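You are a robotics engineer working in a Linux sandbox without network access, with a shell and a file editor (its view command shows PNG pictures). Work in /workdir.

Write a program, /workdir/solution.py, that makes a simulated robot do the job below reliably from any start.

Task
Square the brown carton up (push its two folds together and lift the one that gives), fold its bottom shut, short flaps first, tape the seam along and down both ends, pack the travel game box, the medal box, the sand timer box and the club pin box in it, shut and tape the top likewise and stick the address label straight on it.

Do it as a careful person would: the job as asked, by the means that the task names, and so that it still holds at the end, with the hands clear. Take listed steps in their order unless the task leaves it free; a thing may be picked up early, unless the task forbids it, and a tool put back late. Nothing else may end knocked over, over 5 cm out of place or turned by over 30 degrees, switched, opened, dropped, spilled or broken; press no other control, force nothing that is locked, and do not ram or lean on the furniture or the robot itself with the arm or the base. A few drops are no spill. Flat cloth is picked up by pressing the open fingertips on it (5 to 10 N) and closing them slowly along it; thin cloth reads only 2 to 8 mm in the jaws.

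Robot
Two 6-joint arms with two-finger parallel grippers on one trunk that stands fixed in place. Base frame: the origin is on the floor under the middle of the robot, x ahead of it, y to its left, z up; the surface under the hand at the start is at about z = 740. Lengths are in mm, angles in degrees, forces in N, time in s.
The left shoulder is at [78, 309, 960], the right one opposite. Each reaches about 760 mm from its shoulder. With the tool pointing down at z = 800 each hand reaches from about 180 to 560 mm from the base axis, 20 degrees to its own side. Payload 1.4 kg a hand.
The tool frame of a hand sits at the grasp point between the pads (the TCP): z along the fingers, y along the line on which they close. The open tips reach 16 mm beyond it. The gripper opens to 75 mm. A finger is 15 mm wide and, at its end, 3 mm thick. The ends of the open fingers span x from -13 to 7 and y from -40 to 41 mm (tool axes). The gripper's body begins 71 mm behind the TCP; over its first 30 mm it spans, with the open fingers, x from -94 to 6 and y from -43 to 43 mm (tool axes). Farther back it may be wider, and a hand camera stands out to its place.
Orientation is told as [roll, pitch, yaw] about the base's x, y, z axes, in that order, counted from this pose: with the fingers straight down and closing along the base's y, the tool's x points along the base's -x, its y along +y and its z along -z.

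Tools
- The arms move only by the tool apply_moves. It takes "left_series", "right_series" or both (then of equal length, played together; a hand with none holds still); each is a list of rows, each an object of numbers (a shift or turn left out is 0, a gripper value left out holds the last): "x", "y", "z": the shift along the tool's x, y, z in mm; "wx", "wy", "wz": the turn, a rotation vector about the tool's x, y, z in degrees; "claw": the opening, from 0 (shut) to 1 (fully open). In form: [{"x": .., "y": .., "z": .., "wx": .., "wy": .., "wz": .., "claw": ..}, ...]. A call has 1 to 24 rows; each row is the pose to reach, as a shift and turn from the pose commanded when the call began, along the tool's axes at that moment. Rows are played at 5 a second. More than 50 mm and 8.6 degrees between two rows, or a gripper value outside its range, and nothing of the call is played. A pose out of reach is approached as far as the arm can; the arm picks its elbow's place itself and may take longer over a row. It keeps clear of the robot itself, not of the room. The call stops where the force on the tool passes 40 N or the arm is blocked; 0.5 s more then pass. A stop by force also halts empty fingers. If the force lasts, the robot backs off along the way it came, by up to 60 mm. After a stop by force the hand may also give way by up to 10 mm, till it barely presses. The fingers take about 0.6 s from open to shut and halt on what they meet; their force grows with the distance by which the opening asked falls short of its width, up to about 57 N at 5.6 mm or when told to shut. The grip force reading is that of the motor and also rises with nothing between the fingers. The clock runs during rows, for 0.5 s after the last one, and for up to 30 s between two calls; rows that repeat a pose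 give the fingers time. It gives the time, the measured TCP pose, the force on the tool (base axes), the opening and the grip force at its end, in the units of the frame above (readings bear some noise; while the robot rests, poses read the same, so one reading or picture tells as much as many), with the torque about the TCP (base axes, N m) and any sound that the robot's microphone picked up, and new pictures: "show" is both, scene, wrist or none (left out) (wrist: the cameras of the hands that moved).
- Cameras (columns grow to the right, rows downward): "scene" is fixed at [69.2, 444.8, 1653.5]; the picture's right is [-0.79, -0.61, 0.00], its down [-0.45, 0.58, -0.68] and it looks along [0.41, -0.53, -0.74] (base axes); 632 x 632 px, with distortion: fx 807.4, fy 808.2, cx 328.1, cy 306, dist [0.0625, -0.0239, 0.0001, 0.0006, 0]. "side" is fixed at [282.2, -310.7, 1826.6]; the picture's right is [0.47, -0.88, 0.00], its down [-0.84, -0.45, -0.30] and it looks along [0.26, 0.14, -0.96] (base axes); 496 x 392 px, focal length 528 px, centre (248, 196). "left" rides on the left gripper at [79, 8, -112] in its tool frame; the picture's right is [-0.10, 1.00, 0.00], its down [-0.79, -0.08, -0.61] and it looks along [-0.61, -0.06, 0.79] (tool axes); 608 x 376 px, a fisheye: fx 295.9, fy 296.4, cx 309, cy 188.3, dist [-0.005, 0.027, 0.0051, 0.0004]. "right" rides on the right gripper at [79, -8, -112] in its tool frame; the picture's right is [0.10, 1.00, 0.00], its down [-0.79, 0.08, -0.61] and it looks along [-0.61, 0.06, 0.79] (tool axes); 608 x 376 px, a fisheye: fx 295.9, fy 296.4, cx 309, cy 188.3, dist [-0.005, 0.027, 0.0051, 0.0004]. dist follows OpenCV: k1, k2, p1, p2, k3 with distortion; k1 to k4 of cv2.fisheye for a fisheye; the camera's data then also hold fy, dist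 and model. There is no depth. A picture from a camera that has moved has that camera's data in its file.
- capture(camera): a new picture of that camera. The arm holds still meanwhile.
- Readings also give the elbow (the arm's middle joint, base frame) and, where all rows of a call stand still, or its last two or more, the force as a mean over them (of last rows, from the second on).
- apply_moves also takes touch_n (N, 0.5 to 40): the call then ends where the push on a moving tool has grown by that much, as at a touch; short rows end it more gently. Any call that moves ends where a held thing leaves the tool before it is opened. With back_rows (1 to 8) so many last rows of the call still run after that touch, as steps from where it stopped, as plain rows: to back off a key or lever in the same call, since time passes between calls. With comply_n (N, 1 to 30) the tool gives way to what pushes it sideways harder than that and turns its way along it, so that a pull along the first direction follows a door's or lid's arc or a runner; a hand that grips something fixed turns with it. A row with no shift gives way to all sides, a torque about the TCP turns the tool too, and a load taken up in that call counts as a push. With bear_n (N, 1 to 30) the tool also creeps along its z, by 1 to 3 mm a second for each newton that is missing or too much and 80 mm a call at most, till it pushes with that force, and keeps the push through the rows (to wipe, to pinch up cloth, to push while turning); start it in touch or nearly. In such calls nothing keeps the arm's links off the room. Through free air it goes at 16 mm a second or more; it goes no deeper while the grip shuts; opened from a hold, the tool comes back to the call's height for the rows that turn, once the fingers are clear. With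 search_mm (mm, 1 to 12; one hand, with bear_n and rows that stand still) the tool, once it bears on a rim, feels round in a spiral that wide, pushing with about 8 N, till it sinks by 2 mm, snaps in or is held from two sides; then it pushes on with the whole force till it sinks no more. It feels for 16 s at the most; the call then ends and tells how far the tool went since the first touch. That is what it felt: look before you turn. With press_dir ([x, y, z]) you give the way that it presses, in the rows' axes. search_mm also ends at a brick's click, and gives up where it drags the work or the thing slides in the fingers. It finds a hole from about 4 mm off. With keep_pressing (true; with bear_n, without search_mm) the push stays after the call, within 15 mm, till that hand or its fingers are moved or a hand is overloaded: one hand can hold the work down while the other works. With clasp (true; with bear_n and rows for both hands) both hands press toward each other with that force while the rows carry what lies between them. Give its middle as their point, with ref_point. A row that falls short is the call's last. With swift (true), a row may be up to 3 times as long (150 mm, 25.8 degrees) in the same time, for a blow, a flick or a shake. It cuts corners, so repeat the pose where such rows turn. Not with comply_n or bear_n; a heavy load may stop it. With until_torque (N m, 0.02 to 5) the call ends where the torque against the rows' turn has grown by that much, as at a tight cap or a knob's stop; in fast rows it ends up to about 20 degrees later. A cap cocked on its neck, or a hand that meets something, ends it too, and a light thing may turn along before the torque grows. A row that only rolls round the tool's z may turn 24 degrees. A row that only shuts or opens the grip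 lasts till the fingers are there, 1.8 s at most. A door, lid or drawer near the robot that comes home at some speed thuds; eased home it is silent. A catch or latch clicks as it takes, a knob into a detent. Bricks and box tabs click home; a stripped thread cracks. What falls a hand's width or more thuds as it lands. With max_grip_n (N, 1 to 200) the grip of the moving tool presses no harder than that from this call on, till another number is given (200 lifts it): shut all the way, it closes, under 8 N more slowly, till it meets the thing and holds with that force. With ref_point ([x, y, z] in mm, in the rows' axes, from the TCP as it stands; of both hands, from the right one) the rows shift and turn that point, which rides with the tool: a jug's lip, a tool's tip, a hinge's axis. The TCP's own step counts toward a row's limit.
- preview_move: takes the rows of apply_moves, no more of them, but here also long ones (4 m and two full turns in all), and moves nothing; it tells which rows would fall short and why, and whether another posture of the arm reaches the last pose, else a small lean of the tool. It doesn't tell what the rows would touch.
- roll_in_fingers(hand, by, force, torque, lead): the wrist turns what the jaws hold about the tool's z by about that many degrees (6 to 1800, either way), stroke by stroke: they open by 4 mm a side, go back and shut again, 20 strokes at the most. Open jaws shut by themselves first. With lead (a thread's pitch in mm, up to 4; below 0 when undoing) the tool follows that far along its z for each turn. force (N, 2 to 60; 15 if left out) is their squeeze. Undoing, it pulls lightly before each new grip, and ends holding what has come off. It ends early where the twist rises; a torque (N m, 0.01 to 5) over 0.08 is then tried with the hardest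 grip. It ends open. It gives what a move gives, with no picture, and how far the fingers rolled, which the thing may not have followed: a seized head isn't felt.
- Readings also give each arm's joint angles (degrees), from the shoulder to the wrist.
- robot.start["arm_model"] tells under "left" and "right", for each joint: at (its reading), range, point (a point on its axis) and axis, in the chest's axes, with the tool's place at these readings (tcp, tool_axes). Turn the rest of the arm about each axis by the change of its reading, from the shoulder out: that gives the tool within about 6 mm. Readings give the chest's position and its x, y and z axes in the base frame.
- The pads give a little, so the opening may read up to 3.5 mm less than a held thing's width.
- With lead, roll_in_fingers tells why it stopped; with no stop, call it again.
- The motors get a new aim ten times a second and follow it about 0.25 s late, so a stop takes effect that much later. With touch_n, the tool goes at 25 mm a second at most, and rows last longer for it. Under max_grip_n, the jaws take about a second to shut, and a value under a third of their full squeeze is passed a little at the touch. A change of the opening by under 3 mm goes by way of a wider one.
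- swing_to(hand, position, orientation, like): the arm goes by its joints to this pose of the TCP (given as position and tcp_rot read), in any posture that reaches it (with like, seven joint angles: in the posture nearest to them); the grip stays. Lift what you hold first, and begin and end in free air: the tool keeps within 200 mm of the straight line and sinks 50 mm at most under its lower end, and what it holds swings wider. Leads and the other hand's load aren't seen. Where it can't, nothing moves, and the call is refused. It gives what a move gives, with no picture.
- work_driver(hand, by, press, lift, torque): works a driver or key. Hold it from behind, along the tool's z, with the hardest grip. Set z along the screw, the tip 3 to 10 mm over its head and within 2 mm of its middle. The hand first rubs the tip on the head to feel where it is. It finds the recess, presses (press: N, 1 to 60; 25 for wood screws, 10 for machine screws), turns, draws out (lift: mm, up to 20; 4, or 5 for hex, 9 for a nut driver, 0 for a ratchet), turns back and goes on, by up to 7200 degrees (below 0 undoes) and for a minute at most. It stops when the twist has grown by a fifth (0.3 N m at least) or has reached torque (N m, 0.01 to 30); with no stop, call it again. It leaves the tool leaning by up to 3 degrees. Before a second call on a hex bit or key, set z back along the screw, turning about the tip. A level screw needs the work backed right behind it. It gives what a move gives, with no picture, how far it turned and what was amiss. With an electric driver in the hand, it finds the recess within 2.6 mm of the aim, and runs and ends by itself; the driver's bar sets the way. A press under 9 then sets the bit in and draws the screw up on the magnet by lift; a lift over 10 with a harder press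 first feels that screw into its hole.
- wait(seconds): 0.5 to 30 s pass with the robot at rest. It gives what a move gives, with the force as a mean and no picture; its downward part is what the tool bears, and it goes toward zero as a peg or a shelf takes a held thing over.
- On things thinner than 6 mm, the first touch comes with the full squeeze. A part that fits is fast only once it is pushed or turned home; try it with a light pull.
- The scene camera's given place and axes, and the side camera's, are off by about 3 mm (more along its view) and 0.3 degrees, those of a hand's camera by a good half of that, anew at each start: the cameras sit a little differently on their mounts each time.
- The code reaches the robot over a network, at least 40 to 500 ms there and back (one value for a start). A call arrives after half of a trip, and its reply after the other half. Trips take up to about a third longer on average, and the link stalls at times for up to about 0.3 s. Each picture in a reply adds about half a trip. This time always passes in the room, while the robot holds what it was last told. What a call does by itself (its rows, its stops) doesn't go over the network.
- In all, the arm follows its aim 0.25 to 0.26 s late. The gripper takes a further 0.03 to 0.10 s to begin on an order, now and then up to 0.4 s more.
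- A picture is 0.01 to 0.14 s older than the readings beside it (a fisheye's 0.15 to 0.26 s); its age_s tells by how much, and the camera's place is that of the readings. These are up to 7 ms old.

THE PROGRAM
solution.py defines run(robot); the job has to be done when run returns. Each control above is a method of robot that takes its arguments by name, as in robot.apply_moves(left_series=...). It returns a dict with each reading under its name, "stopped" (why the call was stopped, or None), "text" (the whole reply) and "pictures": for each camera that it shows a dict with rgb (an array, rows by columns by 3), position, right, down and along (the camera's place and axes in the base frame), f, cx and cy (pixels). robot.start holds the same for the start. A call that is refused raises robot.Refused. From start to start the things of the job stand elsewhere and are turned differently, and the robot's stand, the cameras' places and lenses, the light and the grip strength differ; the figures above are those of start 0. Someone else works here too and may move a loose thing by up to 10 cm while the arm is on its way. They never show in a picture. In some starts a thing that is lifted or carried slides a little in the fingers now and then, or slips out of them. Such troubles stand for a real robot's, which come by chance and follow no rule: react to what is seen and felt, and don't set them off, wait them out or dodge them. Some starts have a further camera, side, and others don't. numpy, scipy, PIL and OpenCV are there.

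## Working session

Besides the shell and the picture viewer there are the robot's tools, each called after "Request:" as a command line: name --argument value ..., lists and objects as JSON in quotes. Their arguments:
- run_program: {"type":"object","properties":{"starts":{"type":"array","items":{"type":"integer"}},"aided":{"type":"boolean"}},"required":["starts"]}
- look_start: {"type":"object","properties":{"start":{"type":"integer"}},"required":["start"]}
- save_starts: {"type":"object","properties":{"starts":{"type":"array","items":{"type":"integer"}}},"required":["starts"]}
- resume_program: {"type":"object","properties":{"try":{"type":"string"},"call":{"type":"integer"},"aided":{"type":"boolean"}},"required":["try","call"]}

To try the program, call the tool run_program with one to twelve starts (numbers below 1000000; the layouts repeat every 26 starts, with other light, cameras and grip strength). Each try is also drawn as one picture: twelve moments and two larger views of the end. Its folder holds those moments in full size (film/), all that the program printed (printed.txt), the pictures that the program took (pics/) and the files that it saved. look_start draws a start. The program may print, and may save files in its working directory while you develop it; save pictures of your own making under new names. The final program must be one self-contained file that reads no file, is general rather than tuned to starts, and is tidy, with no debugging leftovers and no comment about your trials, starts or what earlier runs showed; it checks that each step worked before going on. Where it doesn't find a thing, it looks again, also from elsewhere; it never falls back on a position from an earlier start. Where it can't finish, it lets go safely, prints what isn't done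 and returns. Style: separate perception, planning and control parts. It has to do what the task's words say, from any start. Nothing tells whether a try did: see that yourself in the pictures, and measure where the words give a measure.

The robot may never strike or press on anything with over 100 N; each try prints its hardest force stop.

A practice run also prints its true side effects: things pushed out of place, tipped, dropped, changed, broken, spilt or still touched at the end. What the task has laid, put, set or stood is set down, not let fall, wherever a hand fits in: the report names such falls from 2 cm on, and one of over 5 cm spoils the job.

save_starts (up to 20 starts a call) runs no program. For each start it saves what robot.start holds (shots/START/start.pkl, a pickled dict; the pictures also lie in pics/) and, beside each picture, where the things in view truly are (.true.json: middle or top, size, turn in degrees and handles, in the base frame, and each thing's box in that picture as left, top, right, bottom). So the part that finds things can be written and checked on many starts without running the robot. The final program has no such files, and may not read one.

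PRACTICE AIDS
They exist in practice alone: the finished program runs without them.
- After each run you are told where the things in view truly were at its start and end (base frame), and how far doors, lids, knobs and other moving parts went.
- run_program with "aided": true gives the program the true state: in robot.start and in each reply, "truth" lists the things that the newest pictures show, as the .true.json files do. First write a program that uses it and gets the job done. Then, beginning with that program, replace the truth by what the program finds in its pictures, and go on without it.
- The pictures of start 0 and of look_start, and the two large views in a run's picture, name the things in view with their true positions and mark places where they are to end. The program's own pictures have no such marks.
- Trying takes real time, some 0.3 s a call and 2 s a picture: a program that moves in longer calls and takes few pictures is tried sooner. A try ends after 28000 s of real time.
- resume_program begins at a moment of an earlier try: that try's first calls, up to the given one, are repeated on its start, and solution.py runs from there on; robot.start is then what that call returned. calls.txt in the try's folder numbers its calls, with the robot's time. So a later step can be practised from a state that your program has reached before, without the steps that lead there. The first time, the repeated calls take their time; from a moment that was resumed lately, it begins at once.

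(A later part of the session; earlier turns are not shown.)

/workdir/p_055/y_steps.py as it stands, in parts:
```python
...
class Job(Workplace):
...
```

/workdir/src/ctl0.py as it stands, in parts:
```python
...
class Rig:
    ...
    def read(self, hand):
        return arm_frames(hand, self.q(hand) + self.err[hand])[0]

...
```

```bash
cd /workdir; ls; wc -l p/*.py; cat dry.py; cat D.sh b.sh
```

```text
D.out
D.sh
L.sh
b.sh
ba.py
c.py
cache44.pkl
cal_corr.pkl
cal_study.pkl
d0.txt
d1.txt
dry.log
dry.py
ed.py
ed1.py
ed2.py
ed3.py
exp
f.sh
fit0.py
fit1.py
kin0.py
l.sh
layouts.pkl
mk.sh
mont.py
o0.txt
o1.txt
p
p_055
pics
pu.py
runs
shots
solution.py
src
start0
sub.py
t1.py
t10.py
t11.py
t12.py
t13.py
t14.py
t15.py
t16.py
t2.py
t21.py
t3.py
t4.py
t5.py
t6.py
t7.py
t8.py
t9.py
t_b.py
t_blk.py
t_c1.py
t_cal.py
t_cal2.py
t_cal3.py
t_cal4.py
t_cal5.py
t_cl.py
t_far.py
t_far2.py
t_h.py
t_lay.py
t_lay2.py
t_map.py
t_p1.py
t_p2.py
t_p3.py
t_pk.py
t_plan.py
t_s.py
t_s2.py
t_s3.py
t_st.py
t_v.py
t_w.py
util.py
v.py
view
zones24.pkl
zones5.pkl
zones7.pkl
zones8.pkl
zones9.pkl
   297 p/a_geometry.py
   246 p/b_things.py
   613 p/c_perception.py
    68 p/d_planning.py
   387 p/e_strokes.py
   325 p/f_placing.py
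   216 p/m_control.py
   251 p/x_job.py
   501 p/y_steps.py
    78 p/z_dev.py
  2982 total
exec(open('/workdir/t_plan.py').read().split("def one(")[0])
import traceback
def log(*a):
    if VERB: print(*a)
def truth_of(n): return ''
class Mock:
    Refused=KeyError
    def __init__(s): s.start=pickle.load(open('/workdir/shots/19/start.pkl','rb')); s.state={**s.start,'stopped':None,'text':'heard rip snap'}; s.n=0; s.t=0; s.pics=0
    def apply_moves(s,**k): s.n+=1; s.t+=.7+.2*len(k.get('left_series') or k['right_series']); return s.state
    def wait(s,seconds): s.n+=1; s.t+=seconds; return s.state
_play=Arms.play
def play(self,paths,openings=None,**o):
    _play(self,paths,openings,**o); st=self.robot.state
    for h in paths: st[h+'_joint angles']=np.insert(joint_angles(h,self.aim[h].T),2,0)
    for h,w in (openings or {}).items(): st[h+'_width']=max(w,self.robot.between.get(h,0) if w==0 else 0)
Arms.play=play
def look(self,*c,**k): self.robot.pics+=len(c); return []
Arms.look=look; Arms.feel=lambda *a:None
def observe(self,name,loose=None,cameras=('scene',*HANDS)): self.arms.look(*cameras); return 0
shows_label=lambda *a:1; locate=lambda g,*a:g[0]
Workplace.observe=observe; Workplace.check_grasp=lambda s,h:None
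_pick=Workplace.pick
def pick(self,name,hand,grasp,width,*a,**k):
    self.arms.robot.between={hand:width}; _pick(self,name,hand,grasp,width,*a,**k); self.arms.robot.between={}
    OUT.append(f"{name[:2]}{hand[0].upper()}")
Workplace.pick=pick
_slide=Job.slide
def slide(self,goal): OUT.append('S'+P(self.carton.T)+P(goal.T)); _slide(self,goal)
Job.slide=slide
if os.path.exists('/workdir/dry_patch.py'): exec(open('/workdir/dry_patch.py').read())
def one(s):
    global OUT
    OUT=[f'{s:2d}']; t0=time.process_time(); r=Mock(); r.between={}; job=Job(r); th,job.table=layout(s)
    job.things={CARTON:th['carton'],GUN:th['gun'],LABEL:th['label'],**{n:th[n] for n in Item.SIZES}}
    for h in HANDS: job.arms.travel(h,Aim(Posture(h,SURVEY[h][0]).tool),UNSEEN,opening=0)
    for name,step in job.steps()[1:]:
        try: step()
        except Exception as e:
            tb=traceback.extract_tb(e.__traceback__)
            OUT.append(f'FAIL [{name}] {e!r} '+'>'.join(f"{f.name}" for f in tb[1:])+f":{tb[-1].lineno}"); break
    print(OUT[0],job.place and P(job.place.T)+P(job.spot.T),*OUT[1:],f'| {r.n} calls {r.pics} pics {r.t:.0f}s cpu {time.process_time()-t0:.0f}',flush=True); return job
VERB=len(sys.argv)>2
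if __name__=='__main__':
    for s in eval(sys.argv[1]): one(s)
#!/bin/bash
# D.sh 'list': dry runs on two cores
cd /workdir; export OMP_NUM_THREADS=1
timeout 560 python3 dry.py "list(${1:-range(26)})[0::2]" > d0.txt 2>&1 &
timeout 560 python3 dry.py "list(${1:-range(26)})[1::2]" > d1.txt 2>&1; wait
sort -n d0.txt d1.txt | sed 's/  */ /g; s/<lambda>>//; s/cheapest>//g; s/Trouble//; s/(405,-205, -52)//' | cut -c1-${W:-260}
#!/bin/bash
# b.sh ; env STOP (last step), STEPS (count), V, R (retry), P (patch file)
cd /workdir
{ cat p/[a-y]_*.py | sed 's/^\( *\)#D /\1/'; echo "STOP, STEPS, VERBOSE, RETRY = ${STOP:-None}, ${STEPS:-None}, ${V:-1}, ${R:-1}"; cat p/z_dev.py; [ -n "$P" ] && cat $P; } > solution.py
python3 -c "import ast;ast.parse(open('/workdir/solution.py').read())" && echo built
```

```bash
cd /workdir; cat p/y_steps.py
```

```text
# =============================================================================
# THE JOB: its steps
# =============================================================================
class Job(Workplace):
    def __init__(self, robot):
        super().__init__(robot)
        self.place = self.spot = None                        # where the carton is worked on, and where it is turned
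        self.rolls = self.seams = 0
        self.labelling = None

    def flap(self, wall):
        return self.carton.angles[wall, UPPER]

    def lay_out(self):
        """Choose where to work, clear that part of the table, and bring the flat carton to where it can be squared."""
        fixed = self.boxes(CARTON, *Item.SIZES)
        if self.place is None:
            place = work_place(self.carton, self.things[LABEL], self.table, fixed)
            self.place, self.spot = place, turning_place(place, self.table, fixed)
        for _ in range(5):
            flat, stop = squaring_place(self.carton, self.spot, self.table, fixed)
            #D log("place", *[(c.centre[:2], round(c.yaw)) for c in (self.place, self.spot, flat, stop)])
            self.clear(track(self.carton, stop)[:-1] + track(stop, flat) + squaring_zones(flat, self.spot)
                       + turning_zones(self.spot) + [work_zone(self.place), shadow(self.place)])
            if apart(flat, self.carton) < 0.1:
                return
            self.slide(stop)
        raise Trouble("the flat carton does not get to its place")

    def slide(self, goal):
        """Draw the carton to a place with two fingertips on its top."""
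        arms, plan = self.arms, Slide(self.carton, goal, self.boxes(CARTON))
        self.approach(CARTON, {hand: plan.aim(hand, self.carton).off(plan.above * Z) for hand in HANDS}, dict.fromkeys(HANDS, 0))
        start, end = self.carton, between(self.carton, goal, 1)
        arms.move({hand: [plan.aim(hand, start).off(3 * Z), plan.aim(hand, start)] for hand in HANDS}, step=12, rest=1)
        self.things[CARTON], self.doubts[CARTON] = end, [start, between(start, end, 0.7)]
        count = math.ceil(apart(start, end) / 40)
        for k in range(count + 1):
            here, there = between(start, end, min(k, count - 1) / count), between(start, end, min(k + 1, count) / count)
            arms.servo({hand: plan.aim(hand, there, here) for hand in HANDS}, 10, firm=False)
        arms.move({hand: [plan.aim(hand, end).off(up * Z) for up in (0, plan.above)] for hand in HANDS}, step=15)
        self.observe(CARTON)

    def drag(self, goal, walls):
        """Draw the standing carton to a place by one of these walls' flaps."""
        arms, plan = self.arms, Dragging(self.carton, goal, walls, self.boxes(CARTON))
        hand = plan.hand
        self.watch(self.carton.centre, [OTHER[hand]], aside=45, span=380)
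        self.approach(CARTON, {hand: plan.aim(self.carton, plan.ABOVE)}, {hand: plan.OPENING}, cameras=HANDS)
        start, end = self.carton, between(self.carton, goal, 1)
        beyond = between(start, end, 1.08)
        arms.settle({hand: plan.aim(start, plan.ABOVE - 10)}, within=3)
        arms.move({hand: plan.aim(start)}, step=15)
        arms.grip(hand, 0, 25)
        self.things[CARTON], self.doubts[CARTON] = end, [start]
        arms.move({hand: [plan.aim(between(start, beyond, share), 2) for share in (0, 0.25, 0.5, 0.75, 1)]}, step=12, spin=4)
        arms.servo({hand: plan.aim(beyond)})
        arms.grip(hand, plan.OPENING)
        arms.move({hand: plan.aim(end, plan.ABOVE)}, step=20)
        self.observe(CARTON, {} if self.seams else {"skew": range(74, 107, 8)})

    def bring(self, goal, within=40.0):
        """Have the squared carton at a place."""
        for _ in range(3):
            if apart(self.carton, goal) < within:
                return
            self.clear([work_zone(goal)])
            upright = [wall for wall in WALLS if not self.carton.lying and abs(self.flap(wall)) < 15]
            if upright:
                self.drag(goal, upright)
            else:
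                self.slide(goal)
        raise Trouble("the carton does not get to its place")

    def square(self):
        """Push the folds together, lift the one that gives, and bend the walls past square so that they stay."""
        if self.carton.flat:
            self.lay_out()
        arms, plan = self.arms, Squaring(self.carton, self.boxes(CARTON))
        skew = self.carton.angles["skew"]
        outward = {hand: -SIDE[hand] * self.carton.T[:3, 0] for hand in HANDS}
        self.approach(CARTON, {hand: plan.aim(hand, self.carton, skew).off(14 * outward[hand] + 40 * Z) for hand in HANDS},
                      dict.fromkeys(HANDS, 0))
        carton = self.carton

        def aims(skew, share=1.0, back=(0.0, 0.0), up=0.0):
            shifts = {"left": back[0] * outward["left"], "right": back[1] * outward["right"] + up * Z}
            planned = {hand: plan.aim(hand, carton, skew, share) for hand in HANDS}
            return {hand: aim._replace(T=shifted(aim.T, shifts[hand])) for hand, aim in planned.items()}

        def through(stages, **options):
            arms.move({hand: [stage[hand] for stage in stages] for hand in HANDS}, **options)

        beside = aims(skew, 0, (10, 16))
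        arms.settle({hand: aim.off(8 * Z) for hand, aim in beside.items()}, within=2.5)
        if carton.flat:
            arms.move({hand: touch(apply(aim.T, TIP) * [1, 1, 0] + TABLE * Z, aim.T[:3, :3], -Z, 3) for hand, aim in beside.items()},
                      step=6, rest=2)
            #D log("   rise", [round(arms.point(hand)[2] - TABLE, 1) for hand in HANDS], plan.style)
            arms.feel(HANDS, TABLE)
        through([{hand: aim.off(3 * Z) for hand, aim in stage.items()} for stage in (beside, aims(skew, 0, (0, 16)))], step=6)
        self.doubts[CARTON] = [carton.skewed(60)]
        first = [skew] + [angle for angle in plan.FORCES[0] if skew + 2 < angle <= plan.OPEN]
        for up, share in ((0, 1.0), (-2, 1.1), (1.5, 1.2)):
            arms.move(aims(skew, 0, (0, 16), up), step=8)
            arms.settle({"right": aims(skew, 0, (0, 16), up)["right"]}, within=1)
            through([aims(skew, 0, (0, -9), up)], step=6, rest=1)
            through([aims(angle, share, up=up) for angle in first[:2]], step=6, rest=3)
            through([aims(angle, share, up=up) for angle in first[1:] or first], step=8)
            #D log("   square", up, *[(arms.miss(h), arms.push(h)) for h in HANDS])
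            if arms.miss("right") @ outward["left"] < 10:
                break
            through([aims(angle, 0.5, up=up) for angle in first[::-1]], step=10)
        else:
            raise Trouble("the carton does not open")
        through([aims(angle) for angle in (*plan.FORCES[0], plan.BACKED) if angle > first[-1]], step=9)
        #D log("   backed", *[(arms.miss(h), arms.push(h)) for h in HANDS])
        arms.move({"left": [arms.aim["left"].off(0 * Z), arms.aim["left"].off(70 * outward["left"] + 60 * Z)]}, step=20)
        arms.move({"right": [aims(angle)["right"] for angle in range(plan.BACKED + 5, plan.OVER + 1, 5)]}, step=14)
        #D log("   over", arms.miss("right"), arms.push("right"))
        arms.wait(40)
        arms.move({"right": [aims(angle, 0.5)["right"] for angle in range(plan.OVER, 90, -5)]}, step=14)
        arms.move({"right": [arms.aim["right"].off(shift) for shift in (12 * outward["right"] + 2 * Z, 30 * outward["right"] + 35 * Z)]}, step=8)
        self.things[CARTON], self.doubts[CARTON] = carton.skewed(88), [carton]
        self.watch(self.carton.centre)
        self.observe(CARTON, {"skew": ANY_SKEW})
        if self.carton.angles["skew"] < 80:
            raise Trouble("the carton does not stay square")

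    def roll(self):
        """Clasp the carton, give it a quarter turn, and set it down at the turning place."""
        def planned():
            return Clasping(self.carton, self.spot, self.boxes(CARTON), taped=self.seams > 0)

        try:
            plan = planned()
        except Trouble:
            self.clear(turning_zones(self.spot) + [work_zone(self.place)])
            self.bring(self.spot, within=25)
            plan = planned()
        arms = self.arms
        self.approach(CARTON, {hand: plan.aim(hand, self.carton, back=30) for hand in HANDS}, plan.opening)
        start, path = self.carton, rolling(self.carton, self.spot)
        arms.settle({hand: plan.aim(hand, start, back=8) for hand in HANDS}, within=2.5)
        arms.move({hand: [plan.aim(hand, start, back=-2), plan.aim(hand, start, 1)] for hand in HANDS}, step=5)
        #D log("   clasp", [plan.R[h].T.ravel() for h in HANDS], *[(arms.miss(h), arms.push(h)) for h in HANDS])
        end = between(start.rolled(), self.spot, 1)
        self.things[CARTON], self.doubts[CARTON] = end, [start, between(start, end, 1)]
        for first, last in ((1, 2), (2, 5), (5, 8), (8, 11), (11, 14)):
            arms.servo({hand: [plan.aim(hand, place, 1, lifted=True) for place in path[first:last]] for hand in HANDS}, 15, 0.5, firm=False)
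            #D if last in (2, 8, 14): arms.look("scene"); log("   roll", last, *[arms.miss(h) for h in HANDS], path[last - 1].centre, truth_of(CARTON))
        low = path[-1].changed(T=shifted(path[-1].T, 2 * Z))
        arms.move({hand: [plan.aim(hand, low, 1), plan.aim(hand, low, back=4), plan.aim(hand, low, back=30)] for hand in HANDS}, step=10)
        self.observe(CARTON, {} if self.seams else {"skew": range(58, 125, 8)})
        self.rolls += self.carton.lying != start.lying

    def turn(self, rolls):
        """Roll the carton on until it has made this many quarter turns."""
        for _ in range(3):
            if self.rolls < rolls:
                self.roll()
        if self.rolls < rolls:
            raise Trouble("the carton does not turn over")

    def true_up(self):
        """Clasp the standing carton and shear it past square, so that it springs back square."""
        arms, plan = self.arms, Folding(self.carton, SHORT, self.boxes(CARTON), floppy=True)
        self.approach(CARTON, plan.clasp(self.carton, back=25), plan.opening, {"skew": ANY_SKEW})
        carton, skew = self.carton, self.carton.angles["skew"]
        over = 90 + 0.8 * (90 - skew - np.clip(90 - skew, -5, 5))
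        arms.settle(plan.clasp(carton, back=8), within=2.5)
        for angle, force in ((skew, 0), (skew, 2), ((skew + over) / 2, 2.5), (over, 2.5), (over, 2.5), (90, 2), (90, 0)):
            arms.servo(plan.clasp(carton.sheared(angle), force), firm=False)
        self.things[CARTON], self.doubts[CARTON] = carton.sheared(90), [carton]
        arms.move(plan.clasp(self.carton, back=25), step=12)
        self.observe(CARTON, {"skew": ANY_SKEW})

    def fold(self, walls):
        """Fold two opposite flaps so far that they stay well inward."""
        if min(map(self.flap, walls)) > 35:
            return
        floppy = walls == SHORT and not self.seams
        self.bring(self.spot if floppy else self.place, 40 if floppy else 25)
        for _ in range(3):
            if floppy and abs(self.carton.angles["skew"] - 90) > 5.5:
                self.true_up()
        arms, plan = self.arms, Folding(self.carton, walls, self.boxes(CARTON), floppy)
        pushers = [hand for hand in (OTHER[plan.fork], plan.fork) if self.flap(plan.wall[hand]) <= 35]
        self.approach(CARTON, plan.aims(pushers[0], self.carton, 0, back=25), plan.opening, flaps(walls))
        for pusher in pushers:
            self.push_flap(plan, pusher, floppy)
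        arms.move({hand: arms.aim[hand].off(-15 * self.carton.flap_point(wall, 0, 0)[2] + 25 * Z) for hand, wall in plan.wall.items()}, 15)
        self.watch(lid_point(self.carton, 0, 0))
        self.observe(CARTON, flaps(walls))
        if min(map(self.flap, walls)) <= 35:
            raise Trouble("a flap does not stay folded")

    def push_flap(self, plan, pusher, floppy):
        arms, carton, wall = self.arms, self.carton, plan.wall[pusher]
        start = self.flap(wall)
        arms.bias.update(dict.fromkeys(HANDS, 0 * Z))
        arms.servo(plan.aims(pusher, carton, min(start, 0), back=18), step=15)
        arms.servo(plan.aims(pusher, carton, start, back=4))
        arms.servo(plan.aims(pusher, carton, start + 3, 0.5))
        angle = start + 8
        for _ in range(18):
            if floppy:
                carton = carton.sheared((carton.angles["skew"] + 90) / 2)
            misses = arms.servo(plan.aims(pusher, carton, angle, min(1, 0.5 + (angle - start) / 30)))
            #D log("   fold", round(angle), *[(misses[h], arms.push(h)) for h in HANDS])
            if angle >= plan.last:
                break
            if misses[pusher] @ carton.flap_point(wall, angle, 0)[2] < 6:
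                angle = min(plan.last, angle + (7 if angle < 20 else 11))
        arms.wait(5)
        #D arms.look("scene"); log("      ", truth_of(CARTON))
        back = [plan.aims(pusher, carton, a) for a in np.arange(angle, 19, -10)] + [plan.aims(pusher, carton, 0, back=18)]
        arms.move({hand: [both[hand] for both in back] for hand in HANDS}, step=15, rest=1)
        self.things[CARTON] = carton.folded([wall], 0.58 * angle)

    def crease(self, wall):
        """Pinch a short flap to its wall, so that it stays level."""
        arms, plan = self.arms, Creasing(self.carton, wall, self.boxes(CARTON))
        hand = plan.hand
        self.approach(CARTON, {hand: plan.aim(self.carton, plan.ABOVE, plan.WIDE, 8)}, {hand: plan.WIDE})
        carton = self.carton
        arms.settle({hand: plan.aim(carton, plan.ABOVE - 10, plan.WIDE, 8)})
        for height, force in ((25, 3), (0, 5), (-20, 5), (-plan.DEPTH, 4)):
            arms.servo({hand: plan.aim(carton, height, plan.WIDE, 8 if height >= 0 else 4, force)}, 10, 0.5)
            #D log("   crease", height, arms.miss(hand), arms.push(hand))
        for opening, force in ((50, 3), (36, 2), (24, 1), (plan.NARROW, 0)):
            arms.move({hand: plan.aim(carton, -plan.DEPTH, opening, 3.5, force)}, rest=1, openings={hand: opening}, max_grip_n=25)
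        #D log("   pinch", arms.miss(hand), arms.push(hand), arms.opening(hand)); arms.look("scene"); log("      ", truth_of(CARTON))
        arms.wait(3)
        arms.move({hand: plan.aim(carton, -plan.DEPTH, 40, 6)}, rest=1, openings={hand: 40}, max_grip_n=200)
        arms.move({hand: plan.aim(carton, plan.ABOVE, 40, 8)}, step=15)
        self.things[CARTON] = carton.folded([wall], 92)

    def fold_short_flaps(self):
        self.fold(SHORT)
        for wall in SHORT:
            if self.flap(wall) < 84:
                self.crease(wall)
        self.watch(lid_point(self.carton, 0, 0))
        self.observe(CARTON, flaps(SHORT))
        if min(map(self.flap, SHORT)) < 80:
            raise Trouble("a short flap does not stay down")

    def right_gun(self):
        """If the gun has fallen on an edge or on its back, lay it down as it should lie."""
        for _ in range(4):
            if self.things[GUN].upright:
                return
            self.carry(GUN, righting(self.things[GUN], self.table, self.boxes(GUN)), spare=FULL_OPENING)
            self.search(GUN)
        raise Trouble("the tape gun does not lie down")

    def ready_gun(self):
        """Have the gun lie so that the right hand can take it for taping."""
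        self.right_gun()
        gun = self.things[GUN]
        q = joint_angles("right", shifted(gun.T @ TAPING_GRASP, np.outer((0, 50), Z)))
        if joint_margin(q).min() < 6 or room_of("right", q, working_shape("right", 50), self.boxes(GUN)).min() < 5:
            self.shift(GUN, turning_gun(gun, self.table, self.boxes(GUN), [work_zone(self.place)]))

    def tape(self):
        """Hold the long flaps down, and run the gun up one end, along the seam and down the other end."""
        arms = self.arms
        self.ready_gun()
        self.bring(self.place)
        plan = Holding(self.carton, self.boxes(CARTON))
        self.watch(lid_point(self.carton, 0, 0), ["right"])
        self.approach(CARTON, {"left": plan.across(self.carton, 70)}, {"left": plan.OPENING}, cameras=HANDS)
        carton = self.carton
        arms.settle({"left": plan.across(carton, 62)})
        for up, force in ((45, 1), (30, 4), (15, 6), (4, 8), (0, plan.FORCE)):
            arms.servo({"left": plan.across(carton, up, force)}, gain=0.5, firm=False)
        #D log("   hold", arms.miss("left"), arms.push("left"))
        self.doubts[CARTON], self.things[CARTON] = [carton], carton.folded(WALLS, 90)
        self.observe(CARTON, flaps(LONG, range(60, 101, 4)))
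        if min(map(self.flap, LONG)) < 78:
            raise Trouble("the long flaps do not go down")
        carton = self.things[CARTON] = self.carton.folded(WALLS, 90)
        self.pick(GUN, "right", TAPING_GRASP, Gun.HANDLE_WIDTH)
        self.check_grasp("right")
        whole = self.lay_tape(plan, carton)
        self.watch(lid_point(carton, 0, 0), ["left"], aside=45, span=380)
        self.observe(CARTON, flaps(LONG, range(30, 96, 5)), ("scene", "left"))
        if not whole or min(map(self.flap, LONG)) < 76:
            raise Trouble("the tape does not hold the lid from end to end")
        self.things[CARTON] = self.carton.folded(WALLS, 90)
        self.seams += 1

    def lay_tape(self, plan, carton):
        """Lay one strip, and tell whether it ran on well down the far end before it was cut."""
        arms, wall = self.arms, 4.9

        def roller(*place):
            return roller_aim(carton, self.held["right"].grasp, *place)

        def stroke(*places, **options):
            arms.sounds = ""
            arms.servo({"right": [roller(*place) for place in places]}, 6, 0.6, firm=False, spin=4, **options)
            #D log("   tape", places[-1], arms.miss("right"), arms.push("right"), arms.miss("left"))
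            return arms.sounds

        beside = [(20, 12, 0), (100, 12, 0), (103, 17, 30), (110, 17, 52), (132, 12, 52), (126, -60, 52), (130, -60, 35)]
        gun_arm = whole_arm("right", joint_angles("right", np.array([roller(*place).T for place in beside])), arms.shape("right"))
        plan.plan_aside(carton, self.boxes(CARTON), np.vstack(gun_arm))
        arms.travel("right", roller(-170, -55, 0), self.boxes())
        self.check_grasp("right")
        arms.settle({"right": roller(-145, -55, 0)})
        stroke((-130, -55, 0), (-126, -55, 0, (wall, 0)), rest=2)
        heard = stroke((-126, -30, 0, (wall, 1))) + stroke((-126, -8, 0, (4, 1)), (-126, 5, 0, (0, 1)), (-124, 24, 0, (0, 1)), rest=1)
        if "rip" not in heard:
            raise Trouble("the tape does not take on the carton's end")
        self.check_grasp("right")
        stroke((-100, 24, 0, (1, 0)), (-95, 12.5, 0, (1, 0)), (-95, 12.5, 0, (1, -6)), rest=1)
        for along in (-60, -20, 20):
            stroke((along, 12.5, 0, (1, -6)))
        held = arms.aim["left"]
        arms.move({"left": [held.off(0 * Z), held.off(14 * Z)]}, step=10)
        arms.travel("left", plan.aside(carton, 25), self.boxes(), 0)
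        for along in (60, 100):
            stroke((along, 12.5, 0, (1, -6)))
        arms.servo({"left": plan.aside(carton, 10)})
        arms.move({"left": [plan.aside(carton), plan.aside(carton, 0, plan.FORCE)]}, step=8, rest=1)
        stroke((100, 12.5, 0), (101, 18, 0))
        self.check_grasp("right")
        stroke((104, 18, 52))
        self.check_grasp("right")
        heard = stroke((112, 17, 52), (132, 12, 52), (132, -15, 52), rest=1)
        heard += stroke((126, -15, 52), (126, -15, 52, (-wall, 0))) + stroke((126, -30, 52, (-wall, -1)))
        whole, lean = "snap" not in heard, 50
        heard += stroke((126, -45, 52, (-wall, -1))) + stroke((126, -62, 52, (-wall, -1)))
        while heard.rfind("snap") <= heard.rfind("rip"):
            lean -= 5
            if lean < 10:
                raise Trouble("the tape does not cut")
            heard += stroke((126 + max(0, 37 - lean) * 0.35, -62, lean, (-wall, 0)))
        arms.move({"right": [roller(140, -62, lean), roller(170, -55, lean), roller(170, 50, lean)]}, step=12)
        held = arms.aim["left"]
        arms.move({"left": [held.off(0 * Z), held.off(20 * Z)]}, step=12)
        return whole

    def put_gun_down(self):
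        if "right" in self.held:
            self.put_back("right")
        self.right_gun()

    def pack(self, name):
        """Put an item in its slot, by way of other places on the table if no hand can do it at once."""
        self.bring(self.place)
        for _ in range(4):
            item = self.things[name]
            inside = np.all(np.abs(apply(inv(self.carton.T), item.centre)[:2]) < [LENGTH / 2, WIDTH / 2])
            try:
                transfer, final = packing(item, self.carton, self.packed, self.table, self.boxes(name, CARTON))
            except Trouble:
                if not inside or name in self.lost:
                    raise
                break
            #D log("   packing", transfer.hand, final, round(transfer.cost), transfer.path[-1][:3, 3])
            if not final:
                self.shift(name, transfer)
                continue
            self.carry(name, transfer, spare=8, into=CARTON)
            if self.observe(name, cameras=("scene", "side", transfer.hand)) < 60:
                break
        else:
            raise Trouble(f"the {name} does not get into its slot")
        self.packed[name] = self.things.pop(name)

    def return_gun(self):
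        home = self.homes[GUN]
        for _ in range(4):
            self.right_gun()
            gun = self.things[GUN]
            if distance(gun.T, home.T) < 36 and angle_between(gun.T, home.T) < 23:
                return
            self.shift(GUN, homing(gun, home, self.boxes(GUN)))
        raise Trouble("the tape gun does not get back to its place")

    def take_label(self):
        """Take the label from the feeder by its free end."""
        self.bring(self.place)
        arms, plan = self.arms, Labelling(self.things[LABEL], self.carton, self.boxes(LABEL, CARTON))
        self.watch(self.things[LABEL].centre, ["right"])
        self.approach(LABEL, {"left": plan.take(self.things[LABEL].T, 45)}, {"left": plan.OPENING}, cameras=HANDS)
        label = self.things[LABEL]
        arms.settle({"left": plan.take(label.T, 28)})
        arms.move({"left": plan.take(label.T)}, step=8, rest=2)
        arms.grip("left", 0)
        arms.move({"left": [plan.take(shifted(label.T, up * Z), back) for up, back in ((20, 4), (45, 24), (75, 35))]}, step=6)
        grasp = inv(label.T) @ plan.take(label.T).T
        shown = shows_label(label.changed(T=arms.tool("left") @ inv(grasp)), arms.look("left"), (-30, 10))
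        #D log("   label in hand", shown, truth_of(LABEL))
        if shown < 0.4:
            self.lost.add(LABEL)
            raise Trouble("the label is not in the fingers")
        self.labelling, self.held["left"] = plan, Held(LABEL, grasp, 0.0)
        arms.load["left"] = Load(placed(inv(grasp), body(label) + [0, 0, -8, 0]))

    def lay_label(self):
        """Lay the label's far end on the lid, press it there, and let go of the free end."""
        arms, plan = self.arms, self.labelling
        self.approach(CARTON, {"right": plan.press(self.carton, 30, 0, 55), "left": plan.lay(self.carton, 70)}, dict.fromkeys(HANDS, 0))
        carton = self.carton
        arms.settle({"left": plan.lay(carton, 48, -6), "right": plan.press(carton, 30, 0, 55)})
        arms.move({"left": [plan.lay(carton, 33, -6), plan.lay(carton, 8)]}, step=6, rest=1)
        self.dab(plan, carton, 30, 0, lift=False)
        arms.grip("left", 9)
        arms.load["left"] = Load()
        del self.held["left"]

    def press_label(self):
        """Dab the label down all over, and see that it lies straight on the lid."""
        arms, plan, carton = self.arms, self.labelling, self.carton
        if arms.aim["right"].force.any():
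            arms.move({"left": plan.lay(carton, 10, 35)}, step=5)
            arms.move({"left": plan.lay(carton, 60, 80)}, step=15)
            arms.move({"right": [plan.press(carton, 30, 0), plan.press(carton, 30, 0, 12)]}, step=8)
        else:
            self.place_hands({"right": plan.press(carton, 30, 0, 30)}, {"right": 0})
        for along, across in ((12, 0), (-12, 0), (-36, 0), (-36, 18), (-36, -18), (38, -18), (38, 18)):
            self.dab(plan, carton, along, across)
        self.watch(lid_point(carton, 0, 0), ["right"])
        self.observe(CARTON, cameras=("scene", "right"))
        label = locate([Label(shifted(plan.goal(self.carton), 0.5 * Z))], arms.look("scene", "right"))
        #D log("   label", label and (label.centre, label.yaw), truth_of(LABEL), plan.goal(carton)[:3, 3], carton.yaw)
        if label is None or abs(wrap(label.yaw - self.carton.yaw, 180)) > 10:
            raise Trouble("the label does not lie straight on the lid")

    def dab(self, plan, carton, along, across, lift=True):
        way = [(12, 0), (0, 0), (0, 5), (0, 5), (0, 5), (0, 0), (12, 0)]
        self.arms.move({"right": [plan.press(carton, along, across, *stage) for stage in way[:None if lift else 5]]}, step=10)

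    def finish(self):
        for hand in HANDS:
            self.withdraw(hand)

    def recover(self):
        """After a trouble: back off, put down what is held, and look at things anew."""
        for hand in list(self.held):
            with contextlib.suppress(Trouble):
                self.check_held(hand)
        self.back_off()
        for hand in [hand for hand, held in self.held.items() if held.name != LABEL]:
            with contextlib.suppress(Trouble):
                self.put_back(hand)
        if self.things:
            unsure = {} if self.seams else {"skew": ANY_SKEW}
            self.search(CARTON, {**unsure, **({} if self.carton.lying or self.seams == 2 else flaps(WALLS))})
            for name in self.lost & set(self.things):
                self.search(name)

    def attempt(self, step):
        """Do a step, starting afresh from what is seen each time that it fails."""
        for _ in range(5):
            try:
                return step()
            except (Trouble, ValueError):
                #D log("TROUBLE", " > ".join(f"{f.name}:{f.lineno}" for f in traceback.extract_tb(sys.exc_info()[2])[1:]), sys.exc_info()[1]); Spy.troubles += 1; assert Spy.troubles <= RETRY
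                with contextlib.suppress(Trouble, ValueError):
                    self.recover()
        return step()

    def let_go(self):
        """Put down what is held and take the hands clear, as far as that can be done."""
        with contextlib.suppress(Trouble, ValueError):
            self.back_off()
        for hand, action in itertools.product(HANDS, (self.put_back, self.withdraw)):
            with contextlib.suppress(Trouble, ValueError):
                if hand in self.held or action == self.withdraw:
                    action(hand)

    def steps(self):
        def shut(end):
            return [(f"fold the short flaps of the {end}", self.fold_short_flaps),
                    (f"fold the long flaps of the {end}", lambda: self.fold(LONG)), (f"tape the {end}", self.tape),
                    ("put the tape gun down", self.put_gun_down)]

        return [("find the things", self.survey), ("square the carton up", self.square),
                ("stand it bottom up", lambda: self.turn(1)), *shut("bottom"), ("turn it over", lambda: self.turn(3)),
                *[(f"pack the {name}", lambda name=name: self.pack(name)) for name in Item.SIZES], *shut("top"),
                ("put the tape gun back", self.return_gun), ("take the label", self.take_label),
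                ("lay the label on the lid", self.lay_label), ("press the label on", self.press_label),
                ("take the hands clear", self.finish)]


def run(robot):
    job = Job(robot)
    steps = job.steps()
    for done, (name, step) in enumerate(steps):
        try:
            job.attempt(step)
        except (Trouble, ValueError) as trouble:
            job.let_go()
            print(f"Could not {name}: {trouble}. Not done: {'; '.join(left for left, _ in steps[done:])}.")
            return
    print("The carton is packed, taped and labelled.")
```

```bash
cd /workdir; python3 - <<'E'
s=open('dry.py').read()
s=s.replace("if os.path.exists('/workdir/dry_patch.py')","_lt=Job.lay_tape\nJob.lay_tape=lambda s,p,c:(_lt(s,p,c),True)[1]\nif os.path.exists('/workdir/dry_patch.py')")
open('dry.py','w').write(s)
E
ls dry_patch.py; time ./D.sh
```

```text
 0 (435,-220, -50)(435,-175, -95) meR saL clL taR taR S(435,-220, -50)(435,-175, -95) trL trR meL meR saL saR clL clR taR taR | 582 calls 200 pics 1178s cpu 22
 1 (405,-220, -50)(405,-175, -95) trL taR taR S(405,-220, -50)(405,-175, -95) trL trR meL meR saL saR clL clR taR taR | 555 calls 192 pics 1131s cpu 23
 2 (405,-220, -50)(405,-175, -95) trL meL taR taR S(405,-220, -50)(405,-175, -95) trL trR meL meR saL saR clL clR taR taR | 564 calls 196 pics 1135s cpu 20
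 3 (405,-220, -50)(405,-175, -95) trL meL clL S(454,-189, -91)(434,-189, -82) taR taR S(405,-220, -50)(405,-175, -95) trL trR meL meR saL saR clR taR taR | 573 calls 202 pics 1168s cpu 22
 4 (405,-220, -50)(405,-175, -95) trL meL saL clL S(495,-218, -9)(455,-218, -82) taR taR S(405,-220, -50)(405,-175, -95) trL trR meL meR saL saR clL clR taR taR | 597 calls 210 pics 1192s cpu 24
 5 (405,-220, -50)(405,-175, -95) meL S(525,-186, -78)(505,-166, -82) taR taR S(405,-220, -50)(405,-175, -95) trL trR meL meR saL saR clL clR taR taR | 564 calls 198 pics 1152s cpu 27
 6 (405,-220, -50)(405,-175, -95) trR meL taR taR S(405,-220, -50)(405,-175, -95) trL trR meL meR saL saR clL clR taR taR | 567 calls 196 pics 1148s cpu 22
 7 (405,-220, -50)(405,-175, -95) trL meL taR taR FAIL [put the tape gun down] ("a pose is out of the right arm's reach") put_gun_down>put_back>put>place_hands>travel>play>play>commands:90 | 220 calls 68 pics 452s cpu 6
 8 (405,-220, -50)(405,-175, -95) trL S(444,-133, -50)(444,-133, -82) taR taR FAIL [put the tape gun down] ("a pose is out of the right arm's reach") put_gun_down>put_back>put>place_hands>travel>play>play>commands:90 | 216 calls 70 pics 451s cpu 6
 9 (445,-220, -50)(445,-175, -95) trR meL saL clL taR taR FAIL [put the tape gun down] ("a pose is out of the right arm's reach") put_gun_down>put_back>put>place_hands>travel>play>play>commands:90 | 242 calls 76 pics 492s cpu 8
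10 (405,-220, -50)(405,-175, -95) trL meR clL S(491,-333, -74)(471,-313, -88) taR taR S(405,-220, -50)(405,-175, -95) trL trR meL meR saL saR clR clR taR FAIL [put the tape gun down] ("a pose is out of the right arm's reach") put_gun_down>put_back>put>place_ha
11 (405,-220, -50)(405,-175, -95) trL meL taR taR S(405,-220, -50)(405,-175, -95) trL trR meL meR saL saR clL clR taR taR | 568 calls 196 pics 1151s cpu 20
12 (405,-220, -50)(405,-175, -95) trL saL clL S(440,-278, -75)(440,-258, -82) taR S(405,-220, -50)(405,-175, -95) trL trR meL meR saL saR clL clR taR | 560 calls 198 pics 1143s cpu 20
13 (405,-220, -50)(405,-175, -95) trL meL saL clL taR S(405,-220, -50)(405,-175, -95) trL trR meL meR saL saR clR clR taR | 565 calls 196 pics 1149s cpu 20
14 (405,-220, -50)(405,-175, -95) meL saL taR taR S(405,-220, -50)(405,-175, -95) trL trR meL meR saL saR clL clR taR taR | 566 calls 196 pics 1136s cpu 18
15 (405,-220, -50)(405,-175, -95) trL meR saL taR taR S(405,-220, -50)(405,-175, -95) trR meL meR saL saR clL clR taR FAIL [put the tape gun down] ("a pose is out of the right arm's reach") put_gun_down>put_back>put>place_hands>travel>play>play>commands:90 | 5
16 (405,-220, -50)(405,-175, -95) trL saL taR taR S(405,-220, -50)(405,-175, -95) trL trR meL meR saL saR clR taR taR | 552 calls 192 pics 1120s cpu 20
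17 (405,-220, -50)(405,-175, -95) trR meL saL clL S(496,-333, -77)(476,-313, -94) taR S(405,-220, -50)(405,-175, -95) trL trR meL meR saL saR clL clR taR | 572 calls 202 pics 1151s cpu 21
18 (405,-220, -50)(405,-175, -85) trR meL saL clL S(531,-318, -73)(431,-278, -82) taR taR S(405,-220, -50)(405,-175, -85) trL trR meL meR saR clL clR taR FAIL [put the tape gun down] ("a pose is out of the right arm's reach") put_gun_down>put_back>put>place_ha
19 (405,-220, -50)(390,-175, -85) trL meR clL taR taR S(405,-220, -50)(390,-175, -85) trL trR meL meR saR clL clR taR | 560 calls 192 pics 1145s cpu 17
20 (405,-220, -50)(405,-175, -95) trL meL clL taR taR S(405,-220, -50)(405,-175, -95) trL trR meL meR saL saR clR taR taR | 565 calls 196 pics 1141s cpu 20
21 (405,-220, -50)(390,-175, -85) trL meL saL clL S(422,-310, -83)(402,-290, -82) taR taR S(405,-220, -50)(390,-175, -85) trL trR meL meR saL saR clL clR taR taR | 599 calls 210 pics 1213s cpu 22
22 (405,-220, -50)(405,-175, -95) trL clL S(421,-269, -49)(421,-269, -88) taR taR S(405,-220, -50)(405,-175, -95) trL trR meR saL saR clL clR taR taR | 564 calls 198 pics 1158s cpu 20
23 (405,-220, -50)(405,-175, -95) trL meL clL S(518,-244, -21)(518,-184, -21) S(518,-184, -21)(498,-144, -82) taR taR FAIL [put the tape gun down] ("a pose is out of the right arm's reach") put_gun_down>put_back>put>place_hands>travel>play>play>commands:90 | 2
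24 (405,-220, -50)(405,-175, -95) trL meL taR taR S(405,-220, -50)(405,-175, -95) trL trR meL meR saL saR clL clR taR FAIL [put the tape gun down] ("a pose is out of the right arm's reach") put_gun_down>put_back>put>place_hands>travel>play>play>commands:90 | 5
25 (405,-220, -50)(405,-175, -95) trL saL S(515,-229, -70)(455,-169, -82) taR taR S(405,-220, -50)(405,-175, -95) trL trR meL meR saL saR clL clR taR taR | 573 calls 202 pics 1155s cpu 23ls: cannot access 'dry_patch.py': No such file or directory

real	4m28.614s
user	8m26.363s
sys	0m1.338s
```

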